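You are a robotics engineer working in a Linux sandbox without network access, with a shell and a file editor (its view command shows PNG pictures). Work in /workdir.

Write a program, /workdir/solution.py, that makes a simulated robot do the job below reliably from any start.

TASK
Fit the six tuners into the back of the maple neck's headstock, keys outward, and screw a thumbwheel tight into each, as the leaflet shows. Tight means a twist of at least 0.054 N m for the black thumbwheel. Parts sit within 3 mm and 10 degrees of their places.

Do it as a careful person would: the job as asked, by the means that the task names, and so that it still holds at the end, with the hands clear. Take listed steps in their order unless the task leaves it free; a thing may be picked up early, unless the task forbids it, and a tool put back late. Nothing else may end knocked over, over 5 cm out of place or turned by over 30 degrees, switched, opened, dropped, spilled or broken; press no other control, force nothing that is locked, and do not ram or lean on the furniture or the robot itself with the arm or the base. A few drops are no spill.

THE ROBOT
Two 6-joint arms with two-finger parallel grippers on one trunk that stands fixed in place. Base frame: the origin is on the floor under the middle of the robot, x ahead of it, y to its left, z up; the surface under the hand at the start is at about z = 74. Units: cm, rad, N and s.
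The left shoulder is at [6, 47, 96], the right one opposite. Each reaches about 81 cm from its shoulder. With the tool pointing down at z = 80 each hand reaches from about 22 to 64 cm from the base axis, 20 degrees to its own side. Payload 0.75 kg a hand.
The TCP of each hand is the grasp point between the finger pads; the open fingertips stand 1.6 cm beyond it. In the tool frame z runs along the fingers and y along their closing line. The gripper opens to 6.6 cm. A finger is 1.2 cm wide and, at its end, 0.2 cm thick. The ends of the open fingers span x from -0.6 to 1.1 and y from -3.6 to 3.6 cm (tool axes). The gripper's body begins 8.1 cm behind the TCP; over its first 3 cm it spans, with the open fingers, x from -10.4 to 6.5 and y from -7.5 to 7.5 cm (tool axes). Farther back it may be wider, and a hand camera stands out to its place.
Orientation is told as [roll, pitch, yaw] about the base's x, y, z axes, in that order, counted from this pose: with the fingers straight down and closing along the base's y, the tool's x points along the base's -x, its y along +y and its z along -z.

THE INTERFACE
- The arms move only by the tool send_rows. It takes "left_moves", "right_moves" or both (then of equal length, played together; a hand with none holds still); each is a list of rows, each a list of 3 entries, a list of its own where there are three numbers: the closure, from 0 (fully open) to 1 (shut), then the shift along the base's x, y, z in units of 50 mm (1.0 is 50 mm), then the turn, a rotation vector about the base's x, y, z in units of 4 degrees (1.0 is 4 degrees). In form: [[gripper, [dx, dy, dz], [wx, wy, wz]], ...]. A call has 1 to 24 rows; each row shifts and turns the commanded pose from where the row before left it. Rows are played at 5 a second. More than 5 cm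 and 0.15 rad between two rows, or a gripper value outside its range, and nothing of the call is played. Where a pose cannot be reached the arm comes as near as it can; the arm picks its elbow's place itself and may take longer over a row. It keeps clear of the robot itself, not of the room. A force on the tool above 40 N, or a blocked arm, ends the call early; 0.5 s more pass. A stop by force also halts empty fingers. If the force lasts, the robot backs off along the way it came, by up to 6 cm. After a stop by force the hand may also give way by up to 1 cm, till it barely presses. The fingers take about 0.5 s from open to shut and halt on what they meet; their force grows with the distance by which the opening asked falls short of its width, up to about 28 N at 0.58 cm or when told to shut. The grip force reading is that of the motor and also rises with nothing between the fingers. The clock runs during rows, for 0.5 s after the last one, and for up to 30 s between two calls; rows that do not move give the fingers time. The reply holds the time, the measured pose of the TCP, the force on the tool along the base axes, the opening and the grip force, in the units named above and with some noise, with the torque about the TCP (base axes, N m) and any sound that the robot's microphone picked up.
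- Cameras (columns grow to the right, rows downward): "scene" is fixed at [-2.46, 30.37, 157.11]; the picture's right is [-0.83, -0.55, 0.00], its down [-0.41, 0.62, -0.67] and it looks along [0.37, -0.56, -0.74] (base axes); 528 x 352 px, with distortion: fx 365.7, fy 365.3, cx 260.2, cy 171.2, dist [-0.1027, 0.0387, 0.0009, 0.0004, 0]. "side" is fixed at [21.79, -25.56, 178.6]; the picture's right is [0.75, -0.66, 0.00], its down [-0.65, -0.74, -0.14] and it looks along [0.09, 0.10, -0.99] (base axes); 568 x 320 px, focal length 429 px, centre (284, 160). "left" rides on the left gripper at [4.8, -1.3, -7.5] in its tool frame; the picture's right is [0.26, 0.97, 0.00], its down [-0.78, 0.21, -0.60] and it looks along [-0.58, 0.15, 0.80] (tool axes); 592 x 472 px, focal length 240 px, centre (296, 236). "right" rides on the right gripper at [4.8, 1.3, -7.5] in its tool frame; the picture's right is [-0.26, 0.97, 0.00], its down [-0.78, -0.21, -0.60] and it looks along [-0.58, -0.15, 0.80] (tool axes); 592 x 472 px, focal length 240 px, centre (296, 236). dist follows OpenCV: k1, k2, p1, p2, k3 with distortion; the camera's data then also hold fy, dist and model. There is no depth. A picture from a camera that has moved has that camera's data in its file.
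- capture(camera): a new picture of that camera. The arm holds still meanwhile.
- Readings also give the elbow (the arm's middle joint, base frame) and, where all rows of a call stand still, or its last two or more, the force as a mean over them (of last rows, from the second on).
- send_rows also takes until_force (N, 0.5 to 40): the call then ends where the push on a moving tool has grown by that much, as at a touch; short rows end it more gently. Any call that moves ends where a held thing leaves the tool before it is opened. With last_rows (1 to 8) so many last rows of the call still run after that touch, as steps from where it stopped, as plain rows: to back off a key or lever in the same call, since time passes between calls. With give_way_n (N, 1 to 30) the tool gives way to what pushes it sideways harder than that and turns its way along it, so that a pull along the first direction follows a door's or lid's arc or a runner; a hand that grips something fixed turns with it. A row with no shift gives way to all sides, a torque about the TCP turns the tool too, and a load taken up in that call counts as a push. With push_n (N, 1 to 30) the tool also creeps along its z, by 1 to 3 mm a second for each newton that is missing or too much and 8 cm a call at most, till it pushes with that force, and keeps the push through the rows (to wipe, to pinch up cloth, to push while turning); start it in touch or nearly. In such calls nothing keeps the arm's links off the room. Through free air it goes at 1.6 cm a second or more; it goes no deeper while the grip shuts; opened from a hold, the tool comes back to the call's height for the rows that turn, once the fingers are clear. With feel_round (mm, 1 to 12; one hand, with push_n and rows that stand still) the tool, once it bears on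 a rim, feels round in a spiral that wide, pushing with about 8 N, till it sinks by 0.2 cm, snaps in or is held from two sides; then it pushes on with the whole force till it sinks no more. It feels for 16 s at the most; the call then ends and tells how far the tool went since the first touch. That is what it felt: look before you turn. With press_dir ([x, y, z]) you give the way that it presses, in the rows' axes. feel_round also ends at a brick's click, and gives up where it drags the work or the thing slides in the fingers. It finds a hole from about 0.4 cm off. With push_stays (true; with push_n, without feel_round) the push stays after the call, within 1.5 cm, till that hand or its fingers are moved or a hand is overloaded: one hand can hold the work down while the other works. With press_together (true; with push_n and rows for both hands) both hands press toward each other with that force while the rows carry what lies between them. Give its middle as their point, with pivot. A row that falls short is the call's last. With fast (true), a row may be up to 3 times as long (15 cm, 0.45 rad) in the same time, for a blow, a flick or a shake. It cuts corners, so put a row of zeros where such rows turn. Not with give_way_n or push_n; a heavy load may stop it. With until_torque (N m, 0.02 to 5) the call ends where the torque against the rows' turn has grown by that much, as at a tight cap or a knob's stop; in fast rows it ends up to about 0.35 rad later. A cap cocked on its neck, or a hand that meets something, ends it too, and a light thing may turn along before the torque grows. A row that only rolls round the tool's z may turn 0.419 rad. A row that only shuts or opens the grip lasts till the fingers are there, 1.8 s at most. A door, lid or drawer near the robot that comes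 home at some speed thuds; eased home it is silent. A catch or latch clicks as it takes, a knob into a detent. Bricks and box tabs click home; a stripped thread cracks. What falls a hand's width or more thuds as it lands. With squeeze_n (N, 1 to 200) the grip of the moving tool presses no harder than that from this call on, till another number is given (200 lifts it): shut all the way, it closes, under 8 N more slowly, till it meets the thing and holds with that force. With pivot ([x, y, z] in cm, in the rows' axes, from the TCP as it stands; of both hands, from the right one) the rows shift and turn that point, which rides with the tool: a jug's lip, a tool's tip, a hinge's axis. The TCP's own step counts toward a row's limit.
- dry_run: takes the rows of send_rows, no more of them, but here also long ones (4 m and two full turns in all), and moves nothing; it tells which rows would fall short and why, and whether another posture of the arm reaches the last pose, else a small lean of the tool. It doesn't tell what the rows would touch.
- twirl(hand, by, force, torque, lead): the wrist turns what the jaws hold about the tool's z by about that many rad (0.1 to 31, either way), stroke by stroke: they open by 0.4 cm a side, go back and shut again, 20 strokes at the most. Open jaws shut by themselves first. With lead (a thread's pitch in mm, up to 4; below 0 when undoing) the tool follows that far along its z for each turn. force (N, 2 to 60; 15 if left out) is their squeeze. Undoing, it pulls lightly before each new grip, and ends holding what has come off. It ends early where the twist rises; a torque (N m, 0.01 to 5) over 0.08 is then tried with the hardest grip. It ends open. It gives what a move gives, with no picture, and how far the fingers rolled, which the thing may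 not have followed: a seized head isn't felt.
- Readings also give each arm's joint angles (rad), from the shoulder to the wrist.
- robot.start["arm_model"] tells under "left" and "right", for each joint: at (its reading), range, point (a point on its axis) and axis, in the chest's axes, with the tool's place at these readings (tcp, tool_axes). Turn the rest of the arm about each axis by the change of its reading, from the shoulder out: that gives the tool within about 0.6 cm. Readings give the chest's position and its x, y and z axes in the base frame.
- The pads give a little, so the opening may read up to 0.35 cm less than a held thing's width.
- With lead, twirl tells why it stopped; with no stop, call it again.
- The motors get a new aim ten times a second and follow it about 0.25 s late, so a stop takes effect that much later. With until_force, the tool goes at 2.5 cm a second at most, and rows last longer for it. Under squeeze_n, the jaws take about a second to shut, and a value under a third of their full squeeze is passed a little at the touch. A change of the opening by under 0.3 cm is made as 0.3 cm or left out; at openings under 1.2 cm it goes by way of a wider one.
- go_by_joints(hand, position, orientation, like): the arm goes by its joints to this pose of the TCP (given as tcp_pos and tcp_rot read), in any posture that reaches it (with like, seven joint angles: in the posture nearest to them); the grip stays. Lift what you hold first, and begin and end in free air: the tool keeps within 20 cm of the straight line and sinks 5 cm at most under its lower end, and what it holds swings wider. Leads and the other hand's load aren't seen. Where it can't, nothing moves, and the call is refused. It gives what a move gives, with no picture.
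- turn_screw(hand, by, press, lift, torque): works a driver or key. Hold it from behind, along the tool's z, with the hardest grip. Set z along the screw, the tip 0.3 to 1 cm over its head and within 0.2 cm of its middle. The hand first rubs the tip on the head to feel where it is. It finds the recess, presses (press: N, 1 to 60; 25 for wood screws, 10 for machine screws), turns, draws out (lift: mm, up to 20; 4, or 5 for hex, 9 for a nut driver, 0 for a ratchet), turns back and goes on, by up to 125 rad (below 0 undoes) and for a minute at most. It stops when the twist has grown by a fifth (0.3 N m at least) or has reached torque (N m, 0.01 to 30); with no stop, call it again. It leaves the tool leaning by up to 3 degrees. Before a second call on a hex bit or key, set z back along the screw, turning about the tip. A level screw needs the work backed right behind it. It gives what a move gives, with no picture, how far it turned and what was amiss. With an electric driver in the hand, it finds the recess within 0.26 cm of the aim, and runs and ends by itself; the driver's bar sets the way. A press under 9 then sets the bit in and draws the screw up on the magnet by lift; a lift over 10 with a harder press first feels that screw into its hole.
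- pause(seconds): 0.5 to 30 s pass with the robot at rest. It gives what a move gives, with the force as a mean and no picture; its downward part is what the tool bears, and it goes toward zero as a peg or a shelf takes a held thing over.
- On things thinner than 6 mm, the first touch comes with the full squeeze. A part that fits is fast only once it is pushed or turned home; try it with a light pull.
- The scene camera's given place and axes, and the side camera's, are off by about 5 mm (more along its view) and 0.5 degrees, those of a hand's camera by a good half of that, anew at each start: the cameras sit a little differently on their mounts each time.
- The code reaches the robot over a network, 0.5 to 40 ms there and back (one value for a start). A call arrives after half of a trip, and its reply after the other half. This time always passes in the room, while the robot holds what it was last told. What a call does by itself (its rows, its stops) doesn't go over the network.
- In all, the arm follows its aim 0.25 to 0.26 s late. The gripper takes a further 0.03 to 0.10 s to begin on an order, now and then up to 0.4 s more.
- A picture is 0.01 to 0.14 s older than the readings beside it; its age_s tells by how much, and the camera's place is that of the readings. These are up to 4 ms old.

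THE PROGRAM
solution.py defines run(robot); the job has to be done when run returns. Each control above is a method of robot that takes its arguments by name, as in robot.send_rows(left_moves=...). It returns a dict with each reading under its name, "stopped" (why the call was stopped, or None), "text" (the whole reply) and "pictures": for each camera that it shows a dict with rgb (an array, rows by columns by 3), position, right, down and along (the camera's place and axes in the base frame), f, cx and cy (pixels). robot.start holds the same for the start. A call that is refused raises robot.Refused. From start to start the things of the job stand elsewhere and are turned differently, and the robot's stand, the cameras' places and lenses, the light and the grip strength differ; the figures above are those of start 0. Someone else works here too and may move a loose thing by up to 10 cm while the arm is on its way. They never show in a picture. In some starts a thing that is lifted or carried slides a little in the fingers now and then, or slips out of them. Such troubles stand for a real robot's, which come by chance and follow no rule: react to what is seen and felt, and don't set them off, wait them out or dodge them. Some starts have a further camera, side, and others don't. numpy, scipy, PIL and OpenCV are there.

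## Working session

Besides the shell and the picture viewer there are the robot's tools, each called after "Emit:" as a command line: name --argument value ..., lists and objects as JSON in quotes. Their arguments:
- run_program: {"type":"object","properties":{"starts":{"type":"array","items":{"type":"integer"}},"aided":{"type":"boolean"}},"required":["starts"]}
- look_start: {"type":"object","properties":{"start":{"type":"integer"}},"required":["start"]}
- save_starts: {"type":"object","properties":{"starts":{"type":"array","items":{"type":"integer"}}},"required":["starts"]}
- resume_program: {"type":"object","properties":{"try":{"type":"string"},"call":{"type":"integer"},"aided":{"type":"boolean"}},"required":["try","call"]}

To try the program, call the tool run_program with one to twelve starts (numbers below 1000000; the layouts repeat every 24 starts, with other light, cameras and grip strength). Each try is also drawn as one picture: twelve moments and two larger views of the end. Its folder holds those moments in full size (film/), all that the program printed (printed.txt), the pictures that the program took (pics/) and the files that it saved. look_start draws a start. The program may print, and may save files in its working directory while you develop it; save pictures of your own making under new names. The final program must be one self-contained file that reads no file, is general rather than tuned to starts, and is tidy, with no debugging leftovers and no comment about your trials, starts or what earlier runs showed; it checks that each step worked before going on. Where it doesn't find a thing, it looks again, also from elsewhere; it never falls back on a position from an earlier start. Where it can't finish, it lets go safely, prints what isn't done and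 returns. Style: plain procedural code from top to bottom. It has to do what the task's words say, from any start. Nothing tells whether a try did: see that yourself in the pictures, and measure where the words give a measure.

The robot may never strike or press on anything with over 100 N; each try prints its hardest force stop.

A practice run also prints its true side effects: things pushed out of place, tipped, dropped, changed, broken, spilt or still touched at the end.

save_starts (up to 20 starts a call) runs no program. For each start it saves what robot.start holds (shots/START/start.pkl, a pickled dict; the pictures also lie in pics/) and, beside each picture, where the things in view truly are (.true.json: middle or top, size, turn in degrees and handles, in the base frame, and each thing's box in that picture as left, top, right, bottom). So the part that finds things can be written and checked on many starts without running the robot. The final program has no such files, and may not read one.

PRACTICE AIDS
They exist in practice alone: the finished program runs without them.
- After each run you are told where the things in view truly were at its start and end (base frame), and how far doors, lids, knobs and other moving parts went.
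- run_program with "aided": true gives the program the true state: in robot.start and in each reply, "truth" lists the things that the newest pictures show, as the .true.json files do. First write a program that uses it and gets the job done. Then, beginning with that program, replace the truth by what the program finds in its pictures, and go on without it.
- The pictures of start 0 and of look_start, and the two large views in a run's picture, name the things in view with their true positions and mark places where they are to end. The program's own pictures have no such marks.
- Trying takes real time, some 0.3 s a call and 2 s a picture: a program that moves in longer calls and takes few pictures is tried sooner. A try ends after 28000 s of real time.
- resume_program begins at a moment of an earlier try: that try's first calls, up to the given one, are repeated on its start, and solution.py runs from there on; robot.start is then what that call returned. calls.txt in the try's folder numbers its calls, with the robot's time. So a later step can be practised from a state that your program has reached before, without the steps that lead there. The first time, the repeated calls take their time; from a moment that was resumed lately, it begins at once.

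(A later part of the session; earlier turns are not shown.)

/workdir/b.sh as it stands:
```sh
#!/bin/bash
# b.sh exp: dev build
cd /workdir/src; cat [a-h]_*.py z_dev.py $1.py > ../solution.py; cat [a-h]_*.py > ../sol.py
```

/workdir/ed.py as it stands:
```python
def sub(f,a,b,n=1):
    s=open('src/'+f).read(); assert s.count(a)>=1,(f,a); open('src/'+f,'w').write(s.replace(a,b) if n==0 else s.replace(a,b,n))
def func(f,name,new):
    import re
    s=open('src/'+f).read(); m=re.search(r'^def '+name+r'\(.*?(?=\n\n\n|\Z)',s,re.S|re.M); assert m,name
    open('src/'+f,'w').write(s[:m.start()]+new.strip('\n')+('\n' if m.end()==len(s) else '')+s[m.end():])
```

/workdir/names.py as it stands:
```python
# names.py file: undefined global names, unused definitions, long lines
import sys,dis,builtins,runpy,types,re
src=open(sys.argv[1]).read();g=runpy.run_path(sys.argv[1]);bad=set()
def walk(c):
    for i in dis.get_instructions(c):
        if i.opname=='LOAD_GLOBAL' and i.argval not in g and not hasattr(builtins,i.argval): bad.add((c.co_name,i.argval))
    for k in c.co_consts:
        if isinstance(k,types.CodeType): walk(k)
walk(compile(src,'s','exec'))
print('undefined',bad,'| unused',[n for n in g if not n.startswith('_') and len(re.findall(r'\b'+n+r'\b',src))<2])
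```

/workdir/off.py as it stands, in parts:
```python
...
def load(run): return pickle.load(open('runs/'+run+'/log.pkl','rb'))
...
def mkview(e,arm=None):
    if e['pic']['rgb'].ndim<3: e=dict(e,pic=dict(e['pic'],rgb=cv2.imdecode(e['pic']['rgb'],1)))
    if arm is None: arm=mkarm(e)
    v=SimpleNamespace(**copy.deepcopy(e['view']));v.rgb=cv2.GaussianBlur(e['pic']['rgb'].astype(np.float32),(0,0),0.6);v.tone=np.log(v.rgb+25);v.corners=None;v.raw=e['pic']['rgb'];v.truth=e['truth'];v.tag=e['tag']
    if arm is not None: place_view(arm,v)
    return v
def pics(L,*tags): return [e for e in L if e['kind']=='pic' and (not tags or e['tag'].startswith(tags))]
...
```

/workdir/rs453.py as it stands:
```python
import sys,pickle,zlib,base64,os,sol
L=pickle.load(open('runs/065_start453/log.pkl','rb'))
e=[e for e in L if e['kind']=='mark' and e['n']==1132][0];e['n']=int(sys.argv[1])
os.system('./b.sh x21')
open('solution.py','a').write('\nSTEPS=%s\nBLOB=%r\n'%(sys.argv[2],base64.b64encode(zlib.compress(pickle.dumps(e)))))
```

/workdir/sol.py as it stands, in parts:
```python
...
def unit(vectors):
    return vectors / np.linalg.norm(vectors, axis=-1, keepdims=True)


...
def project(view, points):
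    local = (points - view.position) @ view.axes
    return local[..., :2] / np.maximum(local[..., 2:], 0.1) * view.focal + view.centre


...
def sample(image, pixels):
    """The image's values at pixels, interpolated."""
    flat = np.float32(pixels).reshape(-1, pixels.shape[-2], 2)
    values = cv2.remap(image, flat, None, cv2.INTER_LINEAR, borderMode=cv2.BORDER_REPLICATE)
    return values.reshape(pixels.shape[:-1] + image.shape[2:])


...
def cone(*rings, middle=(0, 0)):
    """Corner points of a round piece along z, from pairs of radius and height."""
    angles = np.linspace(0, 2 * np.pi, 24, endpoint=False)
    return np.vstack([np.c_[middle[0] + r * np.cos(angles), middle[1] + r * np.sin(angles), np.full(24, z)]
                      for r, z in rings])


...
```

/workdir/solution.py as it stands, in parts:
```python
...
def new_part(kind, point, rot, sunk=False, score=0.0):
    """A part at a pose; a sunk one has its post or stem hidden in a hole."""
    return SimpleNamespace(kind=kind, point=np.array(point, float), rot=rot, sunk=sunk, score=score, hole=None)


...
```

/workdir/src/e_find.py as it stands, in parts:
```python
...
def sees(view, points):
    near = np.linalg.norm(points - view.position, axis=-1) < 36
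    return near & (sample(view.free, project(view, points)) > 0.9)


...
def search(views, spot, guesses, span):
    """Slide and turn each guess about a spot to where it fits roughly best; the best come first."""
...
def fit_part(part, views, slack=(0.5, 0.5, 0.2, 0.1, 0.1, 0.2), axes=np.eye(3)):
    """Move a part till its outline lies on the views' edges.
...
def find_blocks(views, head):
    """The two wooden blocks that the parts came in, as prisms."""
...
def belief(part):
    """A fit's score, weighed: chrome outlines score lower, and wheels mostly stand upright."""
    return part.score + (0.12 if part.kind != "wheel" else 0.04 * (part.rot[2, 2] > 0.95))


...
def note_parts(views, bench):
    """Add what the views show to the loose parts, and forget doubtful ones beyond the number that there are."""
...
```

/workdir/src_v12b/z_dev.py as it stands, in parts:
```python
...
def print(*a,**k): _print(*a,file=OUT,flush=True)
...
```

```bash
cd /workdir; cat > t129.py <<'E'
from t128 import *
def un(w,views):
    U=[]
    for v in views:
        if w.rot[:,2]@unit(v.position-w.point)>.5:
            t=sample(v.tone,project(v,w.point+cone(*[(r,.8) for r in (.25,.53,.67,.8)])@w.rot.T)).reshape(4,24,3)
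            e=lambda t:np.linalg.norm(t-np.median(t.reshape(-1,3),0),axis=-1).mean()
            g=t.mean(2)
            U.append([e(t[:2]),e(t[:3]),e(t[[0,1,3]]),np.mean((g[1]+g[3])/2-g[2]),np.mean(np.minimum(g[1],g[3])-g[2]),np.median(np.minimum(g[1],g[3])-g[2])])
    return np.mean(U,0) if U else np.full(6,np.nan)
S=[r for r in R if max(f[2] for f in r['F'])>.55]
for r in S:
    r['u']=np.array([un(w,r['V']) for w in r['fits']]);tt=min((0,49,90,180),key=lambda a:abs(a-r['tilt']))
    r['b']=np.array([f[2]+.04*(f[0]==0) for f in r['F']]);k=np.argmax(r['b']+[f[0]==tt for f in r['F']]);r['k']=k
    r['ok']=np.array([w.rot[:,2]@r['fits'][k].rot[:,2]>.9 for w in r['fits']])
U=np.array([r['u'][r['k']] for r in S]);print('right',np.nanpercentile(U,[0,5,50,95,100],axis=0))
W=np.array([r['u'][np.argmax(r['b']-r['ok'])] for r in S]);print('wrong',np.nanpercentile(W,[0,5,50,95,100],axis=0))
d=np.nanmedian(U,0);T=np.array([r['tilt'] for r in S])
for lam in ([0]*6,[-.5,0,0,0,0,0],[0,-.5,0,0,0,0],[0,0,0,1,0,0],[0,0,0,0,1,0],[0,0,0,0,0,1],[-.3,0,0,1,0,0],[-.3,0,0,0,1,0],[-.5,0,0,0,1,0],[-.3,0,0,0,0,1]):
    M=[]
    for r in S:
        s=r['b']+np.where(np.isnan(r['u']),d,r['u'])@lam;M.append(s[r['ok']].max()-s[~r['ok']].max())
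    M=np.array(M)
    print(lam,'upright',np.sort(M[T<20])[:4],'tilted',np.sort(M[(T>20)&(T<70)])[:4],'side',np.sort(M[(T>70)&(T<120)])[:3],'up',np.sort(M[T>120])[:3],'453',M[-1].round(3))
E
python3 t129.py
```

```text
right [[ 0.048  0.073  0.062 -0.031 -0.109 -0.087]
 [ 0.056  0.081  0.068  0.023 -0.052 -0.021]
 [ 0.069  0.104  0.087  0.071  0.047  0.055]
 [ 0.094  0.138  0.153  0.126  0.104  0.109]
 [ 0.118  0.175  0.222  0.169  0.143  0.165]]
wrong [[ 0.057  0.068  0.078 -0.026 -0.141 -0.084]
 [ 0.087  0.125  0.13  -0.007 -0.083 -0.065]
 [ 0.112  0.155  0.164  0.014 -0.047 -0.037]
 [ 0.336  0.372  0.392  0.041 -0.017 -0.011]
 [ 0.742  0.626  0.63   0.077 -0.     0.011]]
[0, 0, 0, 0, 0, 0] upright [0.01 0.01 0.02 0.03] tilted [0.01 0.06 0.12 0.14] side [0.01 0.06 0.09] up [-0.05  0.04  0.1 ] 453 0.01
[-0.5, 0, 0, 0, 0, 0] upright [0.025 0.032 0.036 0.038] tilted [0.028 0.092 0.147 0.178] side [0.07 0.08 0.09] up [0.229 0.246 0.286] 453 0.028
[0, -0.5, 0, 0, 0, 0] upright [0.031 0.037 0.037 0.041] tilted [0.028 0.085 0.145 0.179] side [0.07 0.08 0.09] up [0.211 0.222 0.259] 453 0.028
[0, 0, 0, 1, 0, 0] upright [0.003 0.013 0.026 0.034] tilted [-0.013  0.025  0.101  0.115] side [0.043 0.08  0.09 ] up [0.023 0.1   0.16 ] 453 -0.013
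[0, 0, 0, 0, 1, 0] upright [-0.013  0.028  0.03   0.037] tilted [0.021 0.026 0.066 0.073] side [0.044 0.056 0.07 ] up [0.065 0.189 0.242] 453 0.026
[0, 0, 0, 0, 0, 1] upright [-0.019  0.024  0.042  0.045] tilted [0.035 0.037 0.085 0.103] side [0.07  0.08  0.084] up [0.042 0.155 0.219] 453 0.035
[-0.3, 0, 0, 1, 0, 0] upright [0.009 0.02  0.034 0.04 ] tilted [-0.002  0.044  0.1    0.126] side [0.07 0.08 0.09] up [0.214 0.225 0.262] 453 -0.002
[-0.3, 0, 0, 0, 1, 0] upright [-0.018  0.038  0.039  0.045] tilted [0.022 0.037 0.064 0.069] side [0.045 0.061 0.07 ] up [0.267 0.303 0.329] 453 0.037
[-0.5, 0, 0, 0, 1, 0] upright [-0.021  0.038  0.045  0.056] tilted [0.023 0.044 0.063 0.066] side [0.045 0.065 0.07 ] up [0.33  0.37  0.379] 453 0.044
[-0.3, 0, 0, 0, 0, 1] upright [-0.024  0.033  0.045  0.059] tilted [0.039 0.045 0.083 0.1  ] side [0.07  0.08  0.084] up [0.244 0.268 0.285] 453 0.045
```

```bash
cd /workdir; sed -i 's/^for lam in .*/for lam in ([-.5,0,0,0,0,0],[-.8,0,0,0,0,0],[-1,0,0,0,0,0],[-1.5,0,0,0,0,0],[0,-.8,0,0,0,0],[0,-1,0,0,0,0]):/' t129.py; python3 t129.py | tail -6; cat runs/04[5-9]*/out.txt runs/05*/out.txt runs/06*/out.txt 2>/dev/null | grep -E "insert: .* w\[" | awk '{print $5}' | sort | uniq -c; grep -E -A3 "insert: False.* w\[" runs/04[5-9]*/out.txt runs/05*/out.txt runs/06*/out.txt | grep insert | cut -c1-190
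```

```text
[-0.5, 0, 0, 0, 0, 0] upright [0.025 0.032 0.036 0.038] tilted [0.028 0.092 0.147 0.178] side [0.07 0.08 0.09] up [0.229 0.246 0.286] 453 0.028
[-0.8, 0, 0, 0, 0, 0] upright [0.028 0.034 0.034 0.049] tilted [0.039 0.112 0.146 0.199] side [0.07 0.08 0.09] up [0.28  0.343 0.349] 453 0.039
[-1, 0, 0, 0, 0, 0] upright [0.025 0.032 0.039 0.051] tilted [0.047 0.115 0.145 0.196] side [0.07 0.08 0.09] up [0.303 0.37  0.41 ] 453 0.047
[-1.5, 0, 0, 0, 0, 0] upright [0.017 0.029 0.052 0.054] tilted [0.065 0.117 0.142 0.177] side [0.07 0.08 0.09] up [0.33 0.37 0.42] 453 0.065
[0, -0.8, 0, 0, 0, 0] upright [0.036 0.042 0.043 0.047] tilted [0.039 0.101 0.142 0.178] side [0.07 0.08 0.09] up [0.33  0.332 0.334] 453 0.039
[0, -1, 0, 0, 0, 0] upright [0.035 0.042 0.052 0.054] tilted [0.046 0.111 0.14  0.17 ] side [0.07 0.08 0.09] up [0.33  0.355 0.405] 453 0.046
     53 False
    267 True
runs/045_start170/out.txt:[1328 2222s c0] insert: False off[0.15 0.03 0.26] w[67.38 -5.   80.56] y-150 t1 s0.00 |true[-0.28  0.    0.34] y-125 t12
runs/045_start170/out.txt-[1339 2234s c0] insert: True off[-0.12 -0.05 -0.23] w[67.06 -5.05 80.07] y-150 t0 s0.00 |true[-0.26  0.05  0.33] y-124 t9
runs/045_start173/out.txt:[322 573s c0] insert: False off[0.17 0.26 0.49] w[58.09 -0.64 80.79] y-130 t1 s0.00 |true[ 0.1  -0.03  0.11] y28 t1
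runs/045_start173/out.txt:[330 582s c0] insert: False off[0.12 0.2  0.48] w[58.04 -0.52 80.78] y-130 t1 s0.00 |true[0.05 0.05 0.12] y28 t2
runs/045_start173/out.txt-[341 594s c0] insert: True off[ 0.08 -0.13 -0.12] w[58.02 -1.02 80.18] y-130 t1 s0.00 |true[0.08 0.04 0.12] y28 t1
runs/045_start173/out.txt:[746 1396s c0] insert: False off[0.13 0.13 0.39] w[58.31 -8.53 80.69] y-130 t1 s0.00 |true[-0.02 -0.05  0.01] y20 t5
runs/045_start173/out.txt-[755 1406s c0] insert: True off[ 0.07  0.02 -0.11] w[58.05 -8.65 80.19] y-130 t1 s0.00 |true[ 0.04 -0.03  0.11] y20 t0
runs/045_start178/out.txt:[441 724s c0] insert: False off[0.13 0.36 0.51] w[57.05 -0.37 80.81] y-130 t1 s0.00 |true[0.02 0.03 0.09] y75 t3
runs/045_start178/out.txt-[452 735s c0] insert: True off[-0.15 -0.1  -0.03] w[56.76 -0.85 80.27] y-130 t0 s0.00 |true[0.01 0.01 0.03] y75 t4
runs/045_start178/out.txt:[978 1776s c0] insert: False off[0.14 0.1  0.31] w[57.13 -8.28 80.61] y-140 t1 s0.00 |true[-0.06 -0.06  0.09] y-153 t0
runs/045_start178/out.txt:[985 1783s c0] insert: False off[ 0.   -0.05  0.5 ] w[57.01 -8.41 80.8 ] y-140 t1 s0.00 |true[-0.13 -0.03  0.1 ] y-153 t6
runs/045_start178/out.txt:[997 1796s c0] insert: False off[ 0.07 -0.09  0.45] w[57.07 -8.41 80.75] y-140 t1 s0.00 |true[-0.1  -0.13  0.15] y-153 t10
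runs/045_start178/out.txt-[1002 1801s c0] insert: True off[ 0.22  0.11 -0.09] w[57.14 -8.25 80.21] y-140 t1 s0.00 |true[-0.07 -0.09  0.09] y-153 t2
runs/045_start178/out.txt:[1425 2625s c0] insert: False off[0.41 0.24 0.43] w[52.02 -4.01 80.73] y-160 t1 s0.00 |true[-0.05 -0.03  0.17] y-36 t4
runs/045_start178/out.txt-[1430 2631s c0] insert: True off[ 0.09 -0.01 -0.07] w[51.72 -4.24 80.23] y-160 t1 s0.00 |true[-0.14  0.01  0.17] y-35 t7
runs/045_start188/out.txt:[1214 2440s c0] insert: False off[0.29 0.2  0.36] w[51.79 -8.06 80.66] y-110 t1 s0.00 |true[-0.03 -0.02  0.14] y-60 t1
runs/045_start188/out.txt-[1222 2448s c0] insert: True off[ 0.09 -0.01 -0.16] w[51.6  -8.26 80.14] y-110 t0 s0.00 |true[-0.03 -0.02  0.16] y-60 t0
runs/047_start194/out.txt:[485 914s c0] insert: False off[ 0.03 -0.02  0.32] w[67.31 -0.75 80.62] y-150 t0 s0.00 |true[ 0.02 -0.01  0.08] y143 t8
runs/047_start194/out.txt:[491 920s c0] insert: False off[-0.04  0.05  0.57] w[67.21 -0.67 80.87] y-150 t1 s0.00 |true[0.02 0.01 0.03] y143 t9
runs/047_start194/out.txt:[498 928s c0] insert: False off[-0.04 -0.16  0.53] w[67.23 -0.86 80.83] y-150 t1 s0.00 |true[ 0.   -0.    0.07] y143 t9
runs/047_start194/out.txt:[505 935s c0] insert: False off[-0.09  0.07  0.49] w[67.22 -0.63 80.79] y-150 t1 s0.00 |true[ 0.01 -0.03  0.01] y143 t9
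runs/047_start194/out.txt:[573 1044s c0] insert: False off[-0.03 -0.01  0.49] w[67.39 -0.68 80.79] y-140 t0 s0.00 |true[0.04 0.02 0.11] y144 t4
runs/047_start194/out.txt:[653 1158s c0] insert: False off[-0.01  0.07  0.22] w[67.31 -0.57 80.52] y-140 t0 s0.00 |true[0.02 0.01 0.18] y-37 t3
runs/047_start194/out.txt-[657 1162s c0] insert: True off[-0.11 -0.05 -0.12] w[67.21 -0.69 80.18] y-140 t0 s0.00 |true[0.02 0.03 0.12] y-37 t1
runs/047_start195/out.txt:[304 546s c0] insert: False off[0.2  0.05 0.45] w[57.25 -0.78 80.75] y-140 t1 s0.00 |true[-0.03 -0.06  0.05] y-142 t1
runs/047_start195/out.txt:[309 552s c0] insert: False off[0.16 0.34 0.78] w[57.21 -0.5  81.08] y-140 t2 s0.00 |true[-0.08 -0.05  0.12] y-141 t2
runs/047_start195/out.txt-[320 564s c0] insert: True off[-0.11 -0.26  0.11] w[56.94 -1.09 80.41] y-140 t0 s0.00 |true[0.08 0.05 0.09] y-140 t7
runs/049_start202/out.txt:[1129 2295s c0] insert: False off[0.23 0.1  0.31] w[51.88 -8.24 80.61] y-100 t1 s0.00 |true[0.   0.04 0.09] y9 t4
runs/049_start202/out.txt-[1136 2303s c0] insert: True off[ 0.05  0.04 -0.13] w[51.76 -8.27 80.17] y-100 t1 s0.00 |true[ 0.02 -0.02  0.13] y8 t0
runs/049_start203/out.txt:[299 576s c0] insert: False off[0.11 0.02 0.19] w[57.45 -1.3  80.49] y-140 t1 s0.00 |true[-0.09 -0.06  0.11] y-76 t2
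runs/049_start203/out.txt:[311 588s c0] insert: False off[0.04 0.01 0.66] w[57.39 -1.31 80.96] y-140 t1 s0.00 |true[-0.14 -0.05  0.14] y-76 t6
runs/049_start203/out.txt:[319 596s c0] insert: False off[ 0.1  -0.11  0.46] w[57.45 -1.5  80.76] y-140 t1 s0.00 |true[-0.1  -0.06  0.14] y-76 t2
runs/049_start203/out.txt:[324 602s c0] insert: False off[0.07 0.32 0.45] w[57.42 -1.   80.75] y-140 t1 s0.00 |true[-0.07 -0.05  0.15] y-76 t2
runs/049_start203/out.txt:[363 659s c0] insert: False off[0.04 0.13 0.33] w[57.57 -1.11 80.63] y-140 t1 s0.00 |true[-0.02 -0.04  0.07] y-92 t4
runs/049_start203/out.txt-[373 669s c0] insert: True off[-0.08 -0.04 -0.06] w[57.41 -1.31 80.24] y-140 t0 s0.00 |true[0.04 0.06 0.06] y-92 t1
runs/049_start203/out.txt:[903 1798s c0] insert: False off[0.14 0.39 0.47] w[52.12 -0.46 80.77] y-150 t1 s0.00 |true[-0.06  0.01  0.13] y128 t1
runs/049_start203/out.txt-[915 1811s c0] insert: True off[ 0.03 -0.01 -0.12] w[52.02 -0.87 80.18] y-150 t0 s0.00 |true[-0.07  0.01  0.12] y129 t1
runs/049_start209/out.txt:[478 960s c0] insert: False off[0.08 0.13 0.34] w[57.45 -4.13 80.64] y-130 t1 s0.00 |true[0.02 0.06 0.06] y-45 t2
runs/049_start209/out.txt-[483 966s c0] insert: True off[ 0.   -0.1  -0.08] w[57.38 -4.32 80.22] y-130 t0 s0.00 |true[-0.01  0.05  0.08] y-47 t1
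runs/049_start210/out.txt:[917 1818s c0] insert: False off[0.21 0.16 0.46] w[56.88 -8.51 80.76] y-130 t1 s0.00 |true[0.11 0.09 0.14] y179 t2
runs/049_start210/out.txt:[924 1826s c0] insert: False off[0.16 0.13 0.39] w[56.9  -8.53 80.69] y-130 t1 s0.00 |true[-0.01  0.01  0.21] y179 t4
runs/049_start210/out.txt:[933 1836s c0] insert: False off[ 0.18 -0.02  0.4 ] w[56.92 -8.68 80.7 ] y-130 t1 s0.00 |true[ 0.07 -0.05  0.2 ] y179 t3
runs/049_start210/out.txt:[942 1845s c0] insert: False off[0.08 0.27 0.3 ] w[56.81 -8.39 80.6 ] y-130 t1 s0.00 |true[-0.03 -0.03  0.2 ] y178 t6
runs/049_start212/out.txt:[974 1976s c0] insert: False off[0.2  0.15 0.25] w[51.65 -4.09 80.55] y-150 t1 s0.00 |true[-0.08  0.03  0.15] y153 t2
runs/049_start212/out.txt-[985 1987s c0] insert: True off[ 0.04  0.02 -0.15] w[51.54 -4.17 80.15] y-150 t1 s0.00 |true[-0.06  0.01  0.15] y153 t1
runs/051_start218/out.txt:[654 1144s c0] insert: False off[0.24 0.12 1.35] w[67.62 -0.4  81.65] y-140 t2 s0.00 |true[-0.06  0.05  0.15] y44 t2
runs/051_start218/out.txt:[665 1155s c0] insert: False off[ 0.05 -0.06  1.41] w[67.4  -0.6  81.71] y-140 t2 s0.00 |true[-0.04  0.05  0.09] y44 t2
runs/051_start218/out.txt:[676 1168s c0] insert: False off[-0.02 -0.12  1.41] w[67.37 -0.64 81.71] y-140 t1 s0.00 |true[-0.01 -0.01  0.09] y44 t1
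runs/051_start218/out.txt:[688 1181s c0] insert: False off[0.07 0.18 1.38] w[67.48 -0.36 81.68] y-140 t2 s0.00 |true[-0.12 -0.09  0.12] y42 t11
runs/051_start218/out.txt:[923 1538s c0] insert: False off[-0.2   0.26  1.79] w[67.3  -0.15 82.09] y-137 t1 s0.00 |true[0.06 0.11 0.11] y150 t3
runs/051_start218/out.txt:[939 1556s c0] insert: False off[0.21 0.18 1.31] w[67.75 -0.22 81.61] y-140 t2 s0.00 |true[ 0.01 -0.02  0.19] y147 t2
runs/051_start218/out.txt:[951 1570s c0] insert: False off[0.34 0.02 1.33] w[67.82 -0.44 81.63] y-140 t2 s0.00 |true[ 0.04 -0.01  0.17] y146 t1
runs/051_start218/out.txt:[963 1583s c0] insert: False off[0.3  0.35 1.4 ] w[67.82 -0.06 81.7 ] y-140 t1 s0.00 |true[0.04 0.01 0.1 ] y146 t1
runs/051_start218/out.txt:[1006 1651s c0] insert: False off[0.2  0.03 1.47] w[67.72 -0.41 81.77] y-140 t1 s0.00 |true[0.04 0.07 0.13] y-150 t5
runs/051_start218/out.txt:[1018 1664s c0] insert: False off[0.22 0.14 1.27] w[67.73 -0.31 81.57] y-140 t2 s0.00 |true[ 0.03 -0.04  0.23] y-149 t1
runs/051_start218/out.txt:[1029 1676s c0] insert: False off[-0.09 -0.17  1.42] w[67.38 -0.61 81.72] y-140 t0 s0.00 |true[ 0.08 -0.04  0.08] y-150 t2
runs/051_start218/out.txt:[1040 1688s c0] insert: False off[0.08 0.24 1.38] w[67.58 -0.22 81.68] y-141 t2 s0.00 |true[-0.02 -0.03  0.12] y-150 t0
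runs/053_start247/out.txt:[784 1439s c0] insert: False off[0.11 0.06 0.39] w[66.84 -4.77 80.69] y-150 t0 s0.00 |true[-0.11 -0.07  0.11] y126 t8
runs/053_start247/out.txt-[794 1449s c0] insert: True off[ 0.12 -0.05 -0.05] w[66.85 -4.88 80.25] y-150 t0 s0.00 |true[-0.12 -0.06  0.15] y127 t6
runs/053_start271/out.txt:[1382 2484s c0] insert: False off[ 0.01 -0.02  0.2 ] w[61.44 -0.41 80.5 ] y-140 t0 s0.00 |true[-0.05  0.01  0.1 ] y104 t2
runs/053_start271/out.txt-[1394 2496s c0] insert: True off[-0.01 -0.09  0.16] w[61.42 -0.48 80.46] y-140 t0 s0.00 |true[-0.03  0.08  0.14] y101 t3
runs/060_start295/out.txt:[354 636s c0] insert: False off[0.09 0.03 0.28] w[67.12 -1.2  80.58] y-140 t1 s0.00 |true[0.01 0.07 0.12] y-105 t1
runs/060_start295/out.txt-[364 647s c0] insert: True off[-0.06 -0.13 -0.12] w[66.96 -1.4  80.18] y-140 t0 s0.00 |true[0.07 0.08 0.12] y-106 t3
runs/060_start295/out.txt:[1147 2015s c0] insert: False off[0.12 0.09 0.29] w[67.08 -8.48 80.59] y-150 t1 s0.00 |true[-0.05  0.06  0.11] y-149 t2
runs/060_start295/out.txt-[1156 2025s c0] insert: True off[-0.09 -0.1  -0.14] w[66.9  -8.62 80.16] y-150 t0 s0.00 |true[ 0.03 -0.    0.14] y-149 t2
runs/060_start362/out.txt:[958 1656s c0] insert: False off[0.18 0.05 0.38] w[67.63 -4.47 80.68] y-140 t1 s0.00 |true[-0.04  0.01  0.12] y-110 t1
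runs/060_start362/out.txt-[970 1668s c0] insert: True off[-0.01 -0.09 -0.08] w[67.43 -4.61 80.22] y-140 t0 s0.00 |true[-0.03 -0.05  0.08] y-110 t0
runs/060_start410/out.txt:[398 757s c0] insert: False off[0.05 0.23 1.49] w[67.56 -0.77 81.79] y-149 t1 s0.00 |true[-0.36 -0.13  0.11] y133 t1
runs/060_start410/out.txt:[409 769s c0] insert: False off[-0.02  0.07  1.49] w[67.56 -0.93 81.79] y-149 t2 s0.00 |true[-0.46 -0.07  0.11] y133 t1
runs/060_start410/out.txt:[420 782s c0] insert: False off[-0.07 -0.1   1.56] w[67.49 -1.09 81.86] y-150 t1 s0.00 |true[-0.39 -0.11  0.14] y132 t0
runs/060_start410/out.txt:[431 793s c0] insert: False off[0.06 0.29 1.49] w[67.6  -0.72 81.79] y-150 t1 s0.00 |true[-0.5  -0.08  0.11] y133 t1
runs/065_start453/out.txt:[839 1714s c0] insert: False off[0.17 0.31 0.62] w[52.24 -0.32 80.92] y-150 t1 s0.00 |true[ 0.03  0.04 -0.02] y-49 t3
runs/065_start453/out.txt-[845 1720s c0] insert: True off[-0.02 -0.06 -0.03] w[52.08 -0.65 80.27] y-150 t1 s0.00 |true[-0.02  0.08  0.03] y-49 t1
```

```bash
cd /workdir; python3 - <<'E'
from ed import *
func('e_find.py','identify','''
def unevenness(part, views):
    """How much more than usual a thumbwheel's plain top varies in close views: a wrong tilt puts ribs or stem there."""
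    top = part.point + cone((0.25, 0.8), (0.53, 0.8), (0.67, 0.8)) @ part.rot.T
    spreads = []
    for view in views if part.kind == "wheel" else []:
        sight = view.position - part.point
        if np.linalg.norm(sight) < 18 and unit(sight) @ part.rot[:, 2] > 0.5:
            tone = sample(view.tone, project(view, top))
            spreads.append(np.linalg.norm(tone - np.median(tone, axis=0), axis=1).mean() - 0.1)
    return np.median(spreads or [0])


def identify(views, spot, guesses, span=1.25):
    """The guess that the views bear out best near a spot."""
    views = sorted((view for view in views if sees(view, spot[None])[0]),
                   key=lambda view: np.linalg.norm(view.position - spot))[:4]
    if len(views) < 2:
        return new_part("wheel", spot, np.eye(3))
    rough = search(views, spot, guesses, span)
    tried = [part for part in rough if part.kind == "wheel"][:7] + [part for part in rough if part.kind != "wheel"][:5]
    return max((fit_part(part, views) for part in tried if part.score > 0.25),
               key=lambda part: belief(part) - unevenness(part, views), default=rough[0])
''')
E
./b.sh x3; cp final_v12.py solution.py; cat > t132.py <<'E'
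from t128 import *
S=[r for r in R if max(f[2] for f in r['F'])>.55];M=[];T=np.array([r['tilt'] for r in S])
for r in S:
    tt=min((0,49,90,180),key=lambda a:abs(a-r['tilt']))
    b=np.array([belief(w) for w in r['fits']]);k=np.argmax(b+[f[0]==tt for f in r['F']])
    ok=np.array([w.rot[:,2]@r['fits'][k].rot[:,2]>.9 for w in r['fits']])
    s=b-[unevenness(w,r['V']) for w in r['fits']];M.append(s[ok].max()-s[~ok].max())
M=np.array(M)
print('upright',np.sort(M[T<20])[:6],'tilted',np.sort(M[(T>20)&(T<70)])[:4],'side',np.sort(M[(T>70)&(T<120)])[:3],'up',np.sort(M[T>120])[:3],'453',M[-1].round(3))
print(np.percentile([np.linalg.norm(v.position-r['fits'][0].point) for r in S for v in r['V']],[0,50,95,99,100]))
E
python3 t132.py
cat > t133.py <<'E'
from off import *
import glob,importlib.util
from multiprocessing import Pool
sp=importlib.util.spec_from_file_location('old','final_v12.py');old=importlib.util.module_from_spec(sp);sp.loader.exec_module(old)
def one(run):
    try: L=load(run)
    except Exception: return []
    M=[e for e in L if e['kind']=='mark']
    if not M: return []
    d=M[0]['d'];P=pics(L,'survey');R=[];G=[]
    for e in P:
        if G and e['n']-G[-1][-1]['n']<6 and len(G[-1])<(12 if len(G)==1 and P[0]['n']<60 else 18): G[-1].append(e)
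        else: G.append([e])
    for g in G[:3]:
        V=[mkview(x) for x in g];T={}
        for v in V:
            for t in v.truth:
                if t['name'].startswith('black') and t['centre'][2]<79.9: T[tuple(np.round(t['centre']))]=t
        r=dict(run=run,n=g[-1]['n'],true=len(T))
        for name,m in(('old',old),('new',sol)):
            B=copy.deepcopy(g[-1]['bench']);B.blocks,B.loose=m.find_blocks(V,B.head),[];t0=time.process_time();m.note_parts(V,B)
            W=[p for p in B.loose if p.kind=='wheel']
            hit=sum(any(np.linalg.norm((p.point-t['centre']-d)[:2])<1 for p in W) for t in T.values())
            r[name]=(hit,len(W)-hit,len(B.loose)-len(W));r[name+'t']=time.process_time()-t0
        R.append(r)
    return R
if __name__=='__main__':
    runs=[r.split('/')[1] for r in sorted(glob.glob('runs/04[579]*/log.pkl')+glob.glob('runs/05[3]*/log.pkl')+glob.glob('runs/06*/log.pkl'))]
    R=sum(Pool(2).map(one,runs,1),[]);print(len(R),sum(r['true'] for r in R),np.sum([r['old'] for r in R],0),np.sum([r['new'] for r in R],0),np.mean([[r['oldt'],r['newt']] for r in R],0))
    [print(r['run'],r['n'],r['true'],r['old'],r['new']) for r in R if r['old']!=r['new']]
E
time timeout 560 python3 t133.py
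```

```text
upright [0.043 0.047 0.051 0.051 0.056 0.056] tilted [0.058 0.094 0.133 0.165] side [0.071 0.085 0.093] up [0.337 0.356 0.419] 453 0.058
[13.261 16.777 17.475 17.815 18.225]
real	9m20.018s
user	0m0.643s
sys	0m0.047s
```

```bash
cd /workdir; pkill -f t133.py; python3 - <<'E'
from ed import *
sub('e_find.py','np.linalg.norm(sight) < 18','np.linalg.norm(sight) < 20')
E
./b.sh x3; cp final_v12.py solution.py; nproc; sed -i "s#runs/04\[579\]\*/log.pkl#runs/047*/log.pkl#; s#G\[:3\]#G[:2]#" t133.py; (OMP_NUM_THREADS=1 OPENBLAS_NUM_THREADS=1 timeout 1500 python3 t133.py > o1.txt 2>&1 &); sleep 420; cat o1.txt
```

```text
2
```

```bash
cd /workdir; for i in $(seq 55); do [ -s o1.txt ] && break; sleep 10; done; cat o1.txt; ps aux | grep t133 | head -4 | cut -c1-120
```

```text
40 213 [212   0 174] [213   0 174] [ 9.217 10.266]
053_start290 482 6 (5, 0, 0) (6, 0, 0)
agent    16578  0.0  0.0   4320  2648 ?        S    10:14   0:00 grep t133
```

```bash
cd /workdir; python3 rs453.py 1229 12; python3 names.py sol.py
```

```text
undefined set() | unused ['run']
```

Emit:
resume_program --try "064_start453" --call 1229 --aided true

```text
start 453: the program ran to its end; ended at 2634 s after 104 calls; force stops 0; side effects: none; picture: runs/067_start453/film.png
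truly, at the start (base frame, cm): treble side tuner middle [34.5, 6.7, 75.3], turned -112.0 degrees; treble side tuner middle [40.5, -5.5, 76.6], turned -90.0 degrees; treble side tuner middle [40.5, -11.0, 76.6], turned -90.0 degrees; bass side tuner middle [27.0, 5.2, 75.3], turned -42.0 degrees; bass side tuner middle [33.1, -5.5, 76.6], turned -90.0 degrees; bass side tuner middle [33.1, -11.0, 76.6], turned -90.0 degrees; black thumbwheel middle [31.9, -22.2, 75.5], turned -108.0 degrees; black thumbwheel middle [29.6, -41.9, 74.8], turned -147.0 degrees; black thumbwheel middle [43.8, -47.9, 74.8], turned -82.0 degrees; black thumbwheel middle [28.4, -18.1, 74.8], turned -147.0 degrees; black thumbwheel middle [45.5, -26.9, 74.8], turned 141.0 degrees; black thumbwheel middle [45.5, -43.8, 74.8], turned -52.0 degrees; tuner block middle [36.8, -5.8, 75.6], turned -90.0 degrees; maple guitar neck middle [54.3, -29.2, 77.6], turned -90.0 degrees; thumbwheel block middle [36.2, -24.8, 74.8], turned -90.0 degrees; red tape gun middle [45.7, 19.4, 76.9], turned 2.0 degrees
truly, at the end (base frame, cm): treble side tuner middle [58.4, -7.8, 78.0], turned -93.0 degrees; treble side tuner middle [58.4, 0.2, 78.0], turned -94.0 degrees; treble side tuner middle [58.4, -3.8, 78.0], turned -93.0 degrees; bass side tuner middle [50.1, -7.7, 78.0], turned -90.0 degrees; bass side tuner middle [50.1, 0.3, 78.0], turned -94.0 degrees; bass side tuner middle [50.1, -3.7, 78.0], turned -93.0 degrees; black thumbwheel middle [51.6, -8.2, 80.3], turned 117.0 degrees; black thumbwheel middle [51.5, -0.2, 80.0], turned -41.0 degrees; black thumbwheel middle [56.9, -4.2, 80.0], turned 44.0 degrees; black thumbwheel middle [56.9, -8.2, 80.0], turned 124.0 degrees; black thumbwheel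 middle [56.9, -0.2, 80.0], turned -142.0 degrees; black thumbwheel middle [51.5, -4.2, 80.0], turned -9.0 degrees; tuner block middle [36.7, -5.8, 75.6], turned -90.0 degrees; tuner leaflet middle [72.8, -18.6, 87.3], turned -95.0 degrees; maple guitar neck middle [54.2, -28.4, 77.6], turned -90.0 degrees; thumbwheel block middle [36.3, -24.6, 74.8], turned -91.0 degrees
truly, parts that move: brown carton right bottom flap turns from 90 (shut) to 0 (open) degrees: -0 at the start, -0 to -0 on the way, -0 at the end; brown carton back bottom flap turns from 90 (shut) to 0 (open) degrees: 0 at the start, 0 to 0 on the way, 0 at the end; brown carton back wall turns from 90 (shut) to 0 (open) degrees: 178 at the start, 178 to 178 on the way, 178 at the end
```

```bash
cd /workdir; cut -c1-200 runs/067_start453/out.txt
```

```text
[1236 2496s c2] review: 3 head[54.67 -4.57] true[array([54.66, -4.57])] n=0 b*[52.01 -8.58 78.63] y-90 t1 s0.84 |true[ 0.   -0.02 -0.03] y-90 t0
[]
[1272 2537s c5] survey: [[37.2, -6.3, 77.2], [36.4, -25.1, 75.6]]
     w*[55.66 -7.06 78.57] y1 t3 s0.80 |true[0.   0.08 0.93] y-26 t180
[1272 2537s c5] next_step: MARK 333133 turns[3.8 3.7 3.8 0.  3.8 3.9]
[1278 2550s c1] inspect: w[55.66 -7.   79.45] y-179 t177 s0.86 |true[-0.    0.03  0.05] y-26 t180 n=1
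[1289 2565s c0] take: True w1.8 h-12 l44 s-2 open1.77 w[55.44 -7.24 80.41] y170 t177 s0.00 |true[ 0.03 -0.03  0.09] y-26 t179
[1290 2565s c0] check_hold: True open1.77 at[ 0.07  0.02 -0.02] hold[-0.06 -0.02 -0.03] z[-0.71  0.    0.71] w[55.45 -7.22 80.43] y170 t177 s0.00 |true[ 0.01 -0.05  0.07] y-26 t179
[1293 2572s c0] check_hold: True open1.77 at[ 0.09 -0.01 -0.01] hold[-0.07  0.01 -0.05] z[-0.71  0.    0.71] w[ 31.3  -38.23  76.31] y154 t90 s0.00 |true[ 0.26 -0.24  0.09] y-160 t92
[1293 2572s c0] carry: w[ 31.17 -38.07  74.93] y104 t90 s0.00 h105 l45 flip s0
[1298 2579s c0] lay_down: w[ 31.28 -38.18  74.85] y152 t90 s1.00 |true[ 0.19 -0.3   0.05] y-166 t90
[1298 2579s c2] next_step: MARK 333133 turns[3.8 3.7 3.8 0.  3.8 3.9]
[1304 2590s c1] inspect: w[ 31.29 -38.36  74.86] y-99 t88 s0.82 |true[ 0.17 -0.12  0.04] y-166 t90 n=1
[1316 2608s c0] take: True w1.8 h-74 l33 flip s-1 open1.79 w[ 31.28 -38.27  76.17] y-100 t88 s0.00 |true[ 0.08 -0.11  0.13] y-166 t90
[1317 2608s c0] check_hold: True open1.79 at[0.36 0.02 0.48] hold[0.19 0.02 0.57] z[-0.82 -0.   -0.57] w[ 31.27 -38.3   76.17] y-99 t88 s0.00 |true[ 0.09 -0.07  0.13] y-166 t90
[1320 2615s c0] check_hold: True open1.79 at[0.47 0.05 0.55] hold[0.18 0.05 0.7 ] z[-0.82  0.   -0.57] w[51.84 -8.69 81.39] y-80 t0 s0.00 |true[ 0.12 -0.08  0.31] y117 t2
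[1320 2615s c0] carry: w*[51.96 -8.58 80.3 ] y-80 t0 s0.00 hole3 h100 l55 s-0
[1324 2620s c0] insert: True off[-0.01  0.08 -0.28] w[51.95 -8.5  80.02] y-80 t1 s0.00 |true[ 0.11 -0.08  0.28] y117 t1
[1333 2634s c1] review: 3 head[54.67 -4.57] true[array([54.66, -4.57])] n=0 b*[51.99 -8.57 78.64] y-90 t0 s0.75 |true[ 0.02  0.09 -0.04] y-90 t0
        w*[51.99 -8.56 80.21] y-0 t0 s0.90 |true[ 0.08 -0.01  0.09] y117 t0
[1333 2634s c2] next_step: MARK 333233 turns[3.8 3.7 3.8 0.  3.8 3.9]
```

```bash
cd /workdir; python3 rs453.py 1174 6; echo ok
```

```text
ok
```

Emit:
resume_program --try "064_start453" --call 1174 --aided true

```text
start 453: the program ran to its end; ended at 2531 s after 80 calls; force stops 0; side effects: none; picture: runs/068_start453/film.png
truly, at the start (base frame, cm): treble side tuner middle [34.5, 6.7, 75.3], turned -112.0 degrees; treble side tuner middle [40.5, -5.5, 76.6], turned -90.0 degrees; treble side tuner middle [40.5, -11.0, 76.6], turned -90.0 degrees; bass side tuner middle [27.0, 5.2, 75.3], turned -42.0 degrees; bass side tuner middle [33.1, -5.5, 76.6], turned -90.0 degrees; bass side tuner middle [33.1, -11.0, 76.6], turned -90.0 degrees; black thumbwheel middle [31.9, -22.2, 75.5], turned -108.0 degrees; black thumbwheel middle [29.6, -41.9, 74.8], turned -147.0 degrees; black thumbwheel middle [43.8, -47.9, 74.8], turned -82.0 degrees; black thumbwheel middle [28.4, -18.1, 74.8], turned -147.0 degrees; black thumbwheel middle [45.5, -26.9, 74.8], turned 141.0 degrees; black thumbwheel middle [45.5, -43.8, 74.8], turned -52.0 degrees; tuner block middle [36.8, -5.8, 75.6], turned -90.0 degrees; maple guitar neck middle [54.3, -29.2, 77.6], turned -90.0 degrees; thumbwheel block middle [36.2, -24.8, 74.8],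 turned -90.0 degrees; red tape gun middle [45.7, 19.4, 76.9], turned 2.0 degrees
truly, at the end (base frame, cm): treble side tuner middle [58.4, -7.8, 78.0], turned -93.0 degrees; treble side tuner middle [58.4, 0.2, 78.0], turned -94.0 degrees; treble side tuner middle [58.4, -3.8, 78.0], turned -93.0 degrees; bass side tuner middle [50.1, -7.8, 78.0], turned -89.0 degrees; bass side tuner middle [50.0, 0.3, 78.0], turned -94.0 degrees; bass side tuner middle [50.1, -3.7, 78.0], turned -93.0 degrees; black thumbwheel middle [51.7, -8.2, 80.3], turned 153.0 degrees; black thumbwheel middle [51.5, -0.2, 80.0], turned -41.0 degrees; black thumbwheel middle [56.9, -4.2, 80.0], turned 44.0 degrees; black thumbwheel middle [56.9, -8.2, 80.0], turned 125.0 degrees; black thumbwheel middle [56.9, -0.2, 80.0], turned -142.0 degrees; black thumbwheel middle [51.5, -4.2, 80.0], turned -9.0 degrees; tuner block middle [36.7, -5.8, 75.6], turned -90.0 degrees; tuner leaflet middle [72.8, -18.6, 87.3], turned -95.0 degrees; maple guitar neck middle [54.2, -28.4, 77.6], turned -90.0 degrees; thumbwheel block middle [36.5, -24.5, 74.8], turned -91.0 degrees
truly, parts that move: brown carton right bottom flap turns from 90 (shut) to 0 (open) degrees: -0 at the start, -0 to -0 on the way, -0 at the end; brown carton back bottom flap turns from 90 (shut) to 0 (open) degrees: 0 at the start, 0 to 0 on the way, 0 at the end; brown carton right wall turns from 90 (shut) to 0 (open) degrees: 2 at the start, 2 to 2 on the way, 2 at the end
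```

```bash
cd /workdir; cut -c1-200 runs/068_start453/out.txt
```

```text
[1181 2419s c3] review: 3 head[54.64 -4.58] true[array([54.66, -4.57])] n=0 b*[51.94 -8.57 78.63] y-89 t2 s0.88 |true[-0.02  0.01 -0.05] y-88 t0
[]
[1217 2461s c7] survey: [[37.1, -6.3, 77.2], [36.6, -25.1, 75.6]]
     w[ 31.62 -22.91  74.67] y14 t49 s0.71 |true[0.15 0.04 0.03] y-114 t48
[1217 2461s c7] next_step: MARK 333133 turns[3.8 3.7 3.8 0.  3.8 3.9]
[1223 2477s c2] inspect: w[ 31.62 -22.73  74.61] y37 t48 s0.76 |true[ 0.15 -0.14  0.09] y-114 t48 n=1
[1232 2496s c0] take: True w1.8 h90 l21 flip s-20 open1.86 w[ 31.47 -22.84  75.75] y-4 t48 s0.00 |true[ 0.3  -0.24  0.05] y-114 t47
[1233 2496s c0] check_hold: True open1.86 at[ 0.19 -0.01  0.5 ] hold[ 0.17 -0.01  0.51] z[-0.64  0.   -0.77] w[ 31.6  -22.77  75.7 ] y-4 t48 s0.00 |true[ 0.16 -0.3   0.1 ] y-114 t47
[1236 2499s c0] check_hold: True open1.86 at[ 0.17 -0.03  0.49] hold[ 0.18 -0.03  0.48] z[-0.64  0.   -0.77] w[ 32.2  -22.68  84.09] y-7 t48 s0.00 |true[ 0.07 -0.2   0.11] y-117 t47
[1242 2514s c0] check_hold: True open1.86 at[ 0.19 -0.01  0.5 ] hold[ 0.17 -0.01  0.5 ] z[-0.64  0.   -0.77] w[51.96 -8.62 81.6 ] y-80 t0 s0.00 |true[-0.09 -0.05  0.2 ] y154 t12
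[1242 2514s c0] carry: w*[51.93 -8.58 80.3 ] y-80 t0 s0.00 hole3 h100 l40 s-0
[1245 2518s c0] insert: True off[ 0.21  0.08 -0.21] w[52.14 -8.5  80.09] y-80 t1 s0.00 |true[-0.08 -0.07  0.21] y154 t11
[1254 2531s c1] review: 3 head[54.64 -4.58] true[array([54.66, -4.57])] n=0 b*[51.98 -8.59 78.64] y-90 t1 s0.78 |true[ 0.03  0.02 -0.04] y-89 t0
        w*[52.14 -8.59 80.2 ] y0 t1 s0.85 |true[0.02 0.02 0.1 ] y153 t10
[1254 2531s c3] next_step: MARK 333233 turns[3.8 3.7 3.8 0.  3.8 3.9]
```

```bash
cd /workdir; rm -rf src_v12b; ./b.sh x3; cp sol.py solution.py; cp sol.py final_v13.py; cp -r src src_v13; python3 names.py sol.py; awk 'length>120{print FILENAME": "FNR}' solution.py; diff final_v12.py solution.py; grep -nE "open\(|pickle|truth|import " solution.py
```

```text
undefined set() | unused ['run']
779,780c779,783
<         k, j = np.unravel_index(score.argmax(), score.shape)
<         found.append(new_part(guess.kind, origins[k] + shifts[j], rots[k], guess.sunk, score[k, j]))
---
>         # A tipped thumbwheel looks much the same from behind, so it is kept once for each third of a turn.
>         for some in np.split(np.arange(len(rots)), 3 if guess.kind == "wheel" and not round_part else 1):
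>             k = some[score[some].max(1).argmax()]
>             found.append(new_part(guess.kind, origins[k] + shifts[score[k].argmax()], rots[k], guess.sunk,
>                                   score[k].max()))
929a933,944
> def unevenness(part, views):
>     """How much more than usual a thumbwheel's plain top varies in close views: a wrong tilt puts ribs or stem there."""
>     top = part.point + cone((0.25, 0.8), (0.53, 0.8), (0.67, 0.8)) @ part.rot.T
>     spreads = []
>     for view in views if part.kind == "wheel" else []:
>         sight = view.position - part.point
>         if np.linalg.norm(sight) < 20 and unit(sight) @ part.rot[:, 2] > 0.5:
>             tone = sample(view.tone, project(view, top))
>             spreads.append(np.linalg.norm(tone - np.median(tone, axis=0), axis=1).mean() - 0.1)
>     return np.median(spreads or [0])
> 
> 
937,938c952,954
<     tried = [part for part in rough if part.kind == "wheel"][:5] + [part for part in rough if part.kind != "wheel"][:5]
<     return max((fit_part(part, views) for part in tried if part.score > 0.25), key=belief, default=rough[0])
---
>     tried = [part for part in rough if part.kind == "wheel"][:7] + [part for part in rough if part.kind != "wheel"][:5]
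>     return max((fit_part(part, views) for part in tried if part.score > 0.25),
>                key=lambda part: belief(part) - unevenness(part, views), default=rough[0])
6:from types import SimpleNamespace
8:import cv2
9:import numpy as np
10:from scipy import ndimage
11:from scipy.optimize import least_squares
12:from scipy.spatial.transform import Rotation
```

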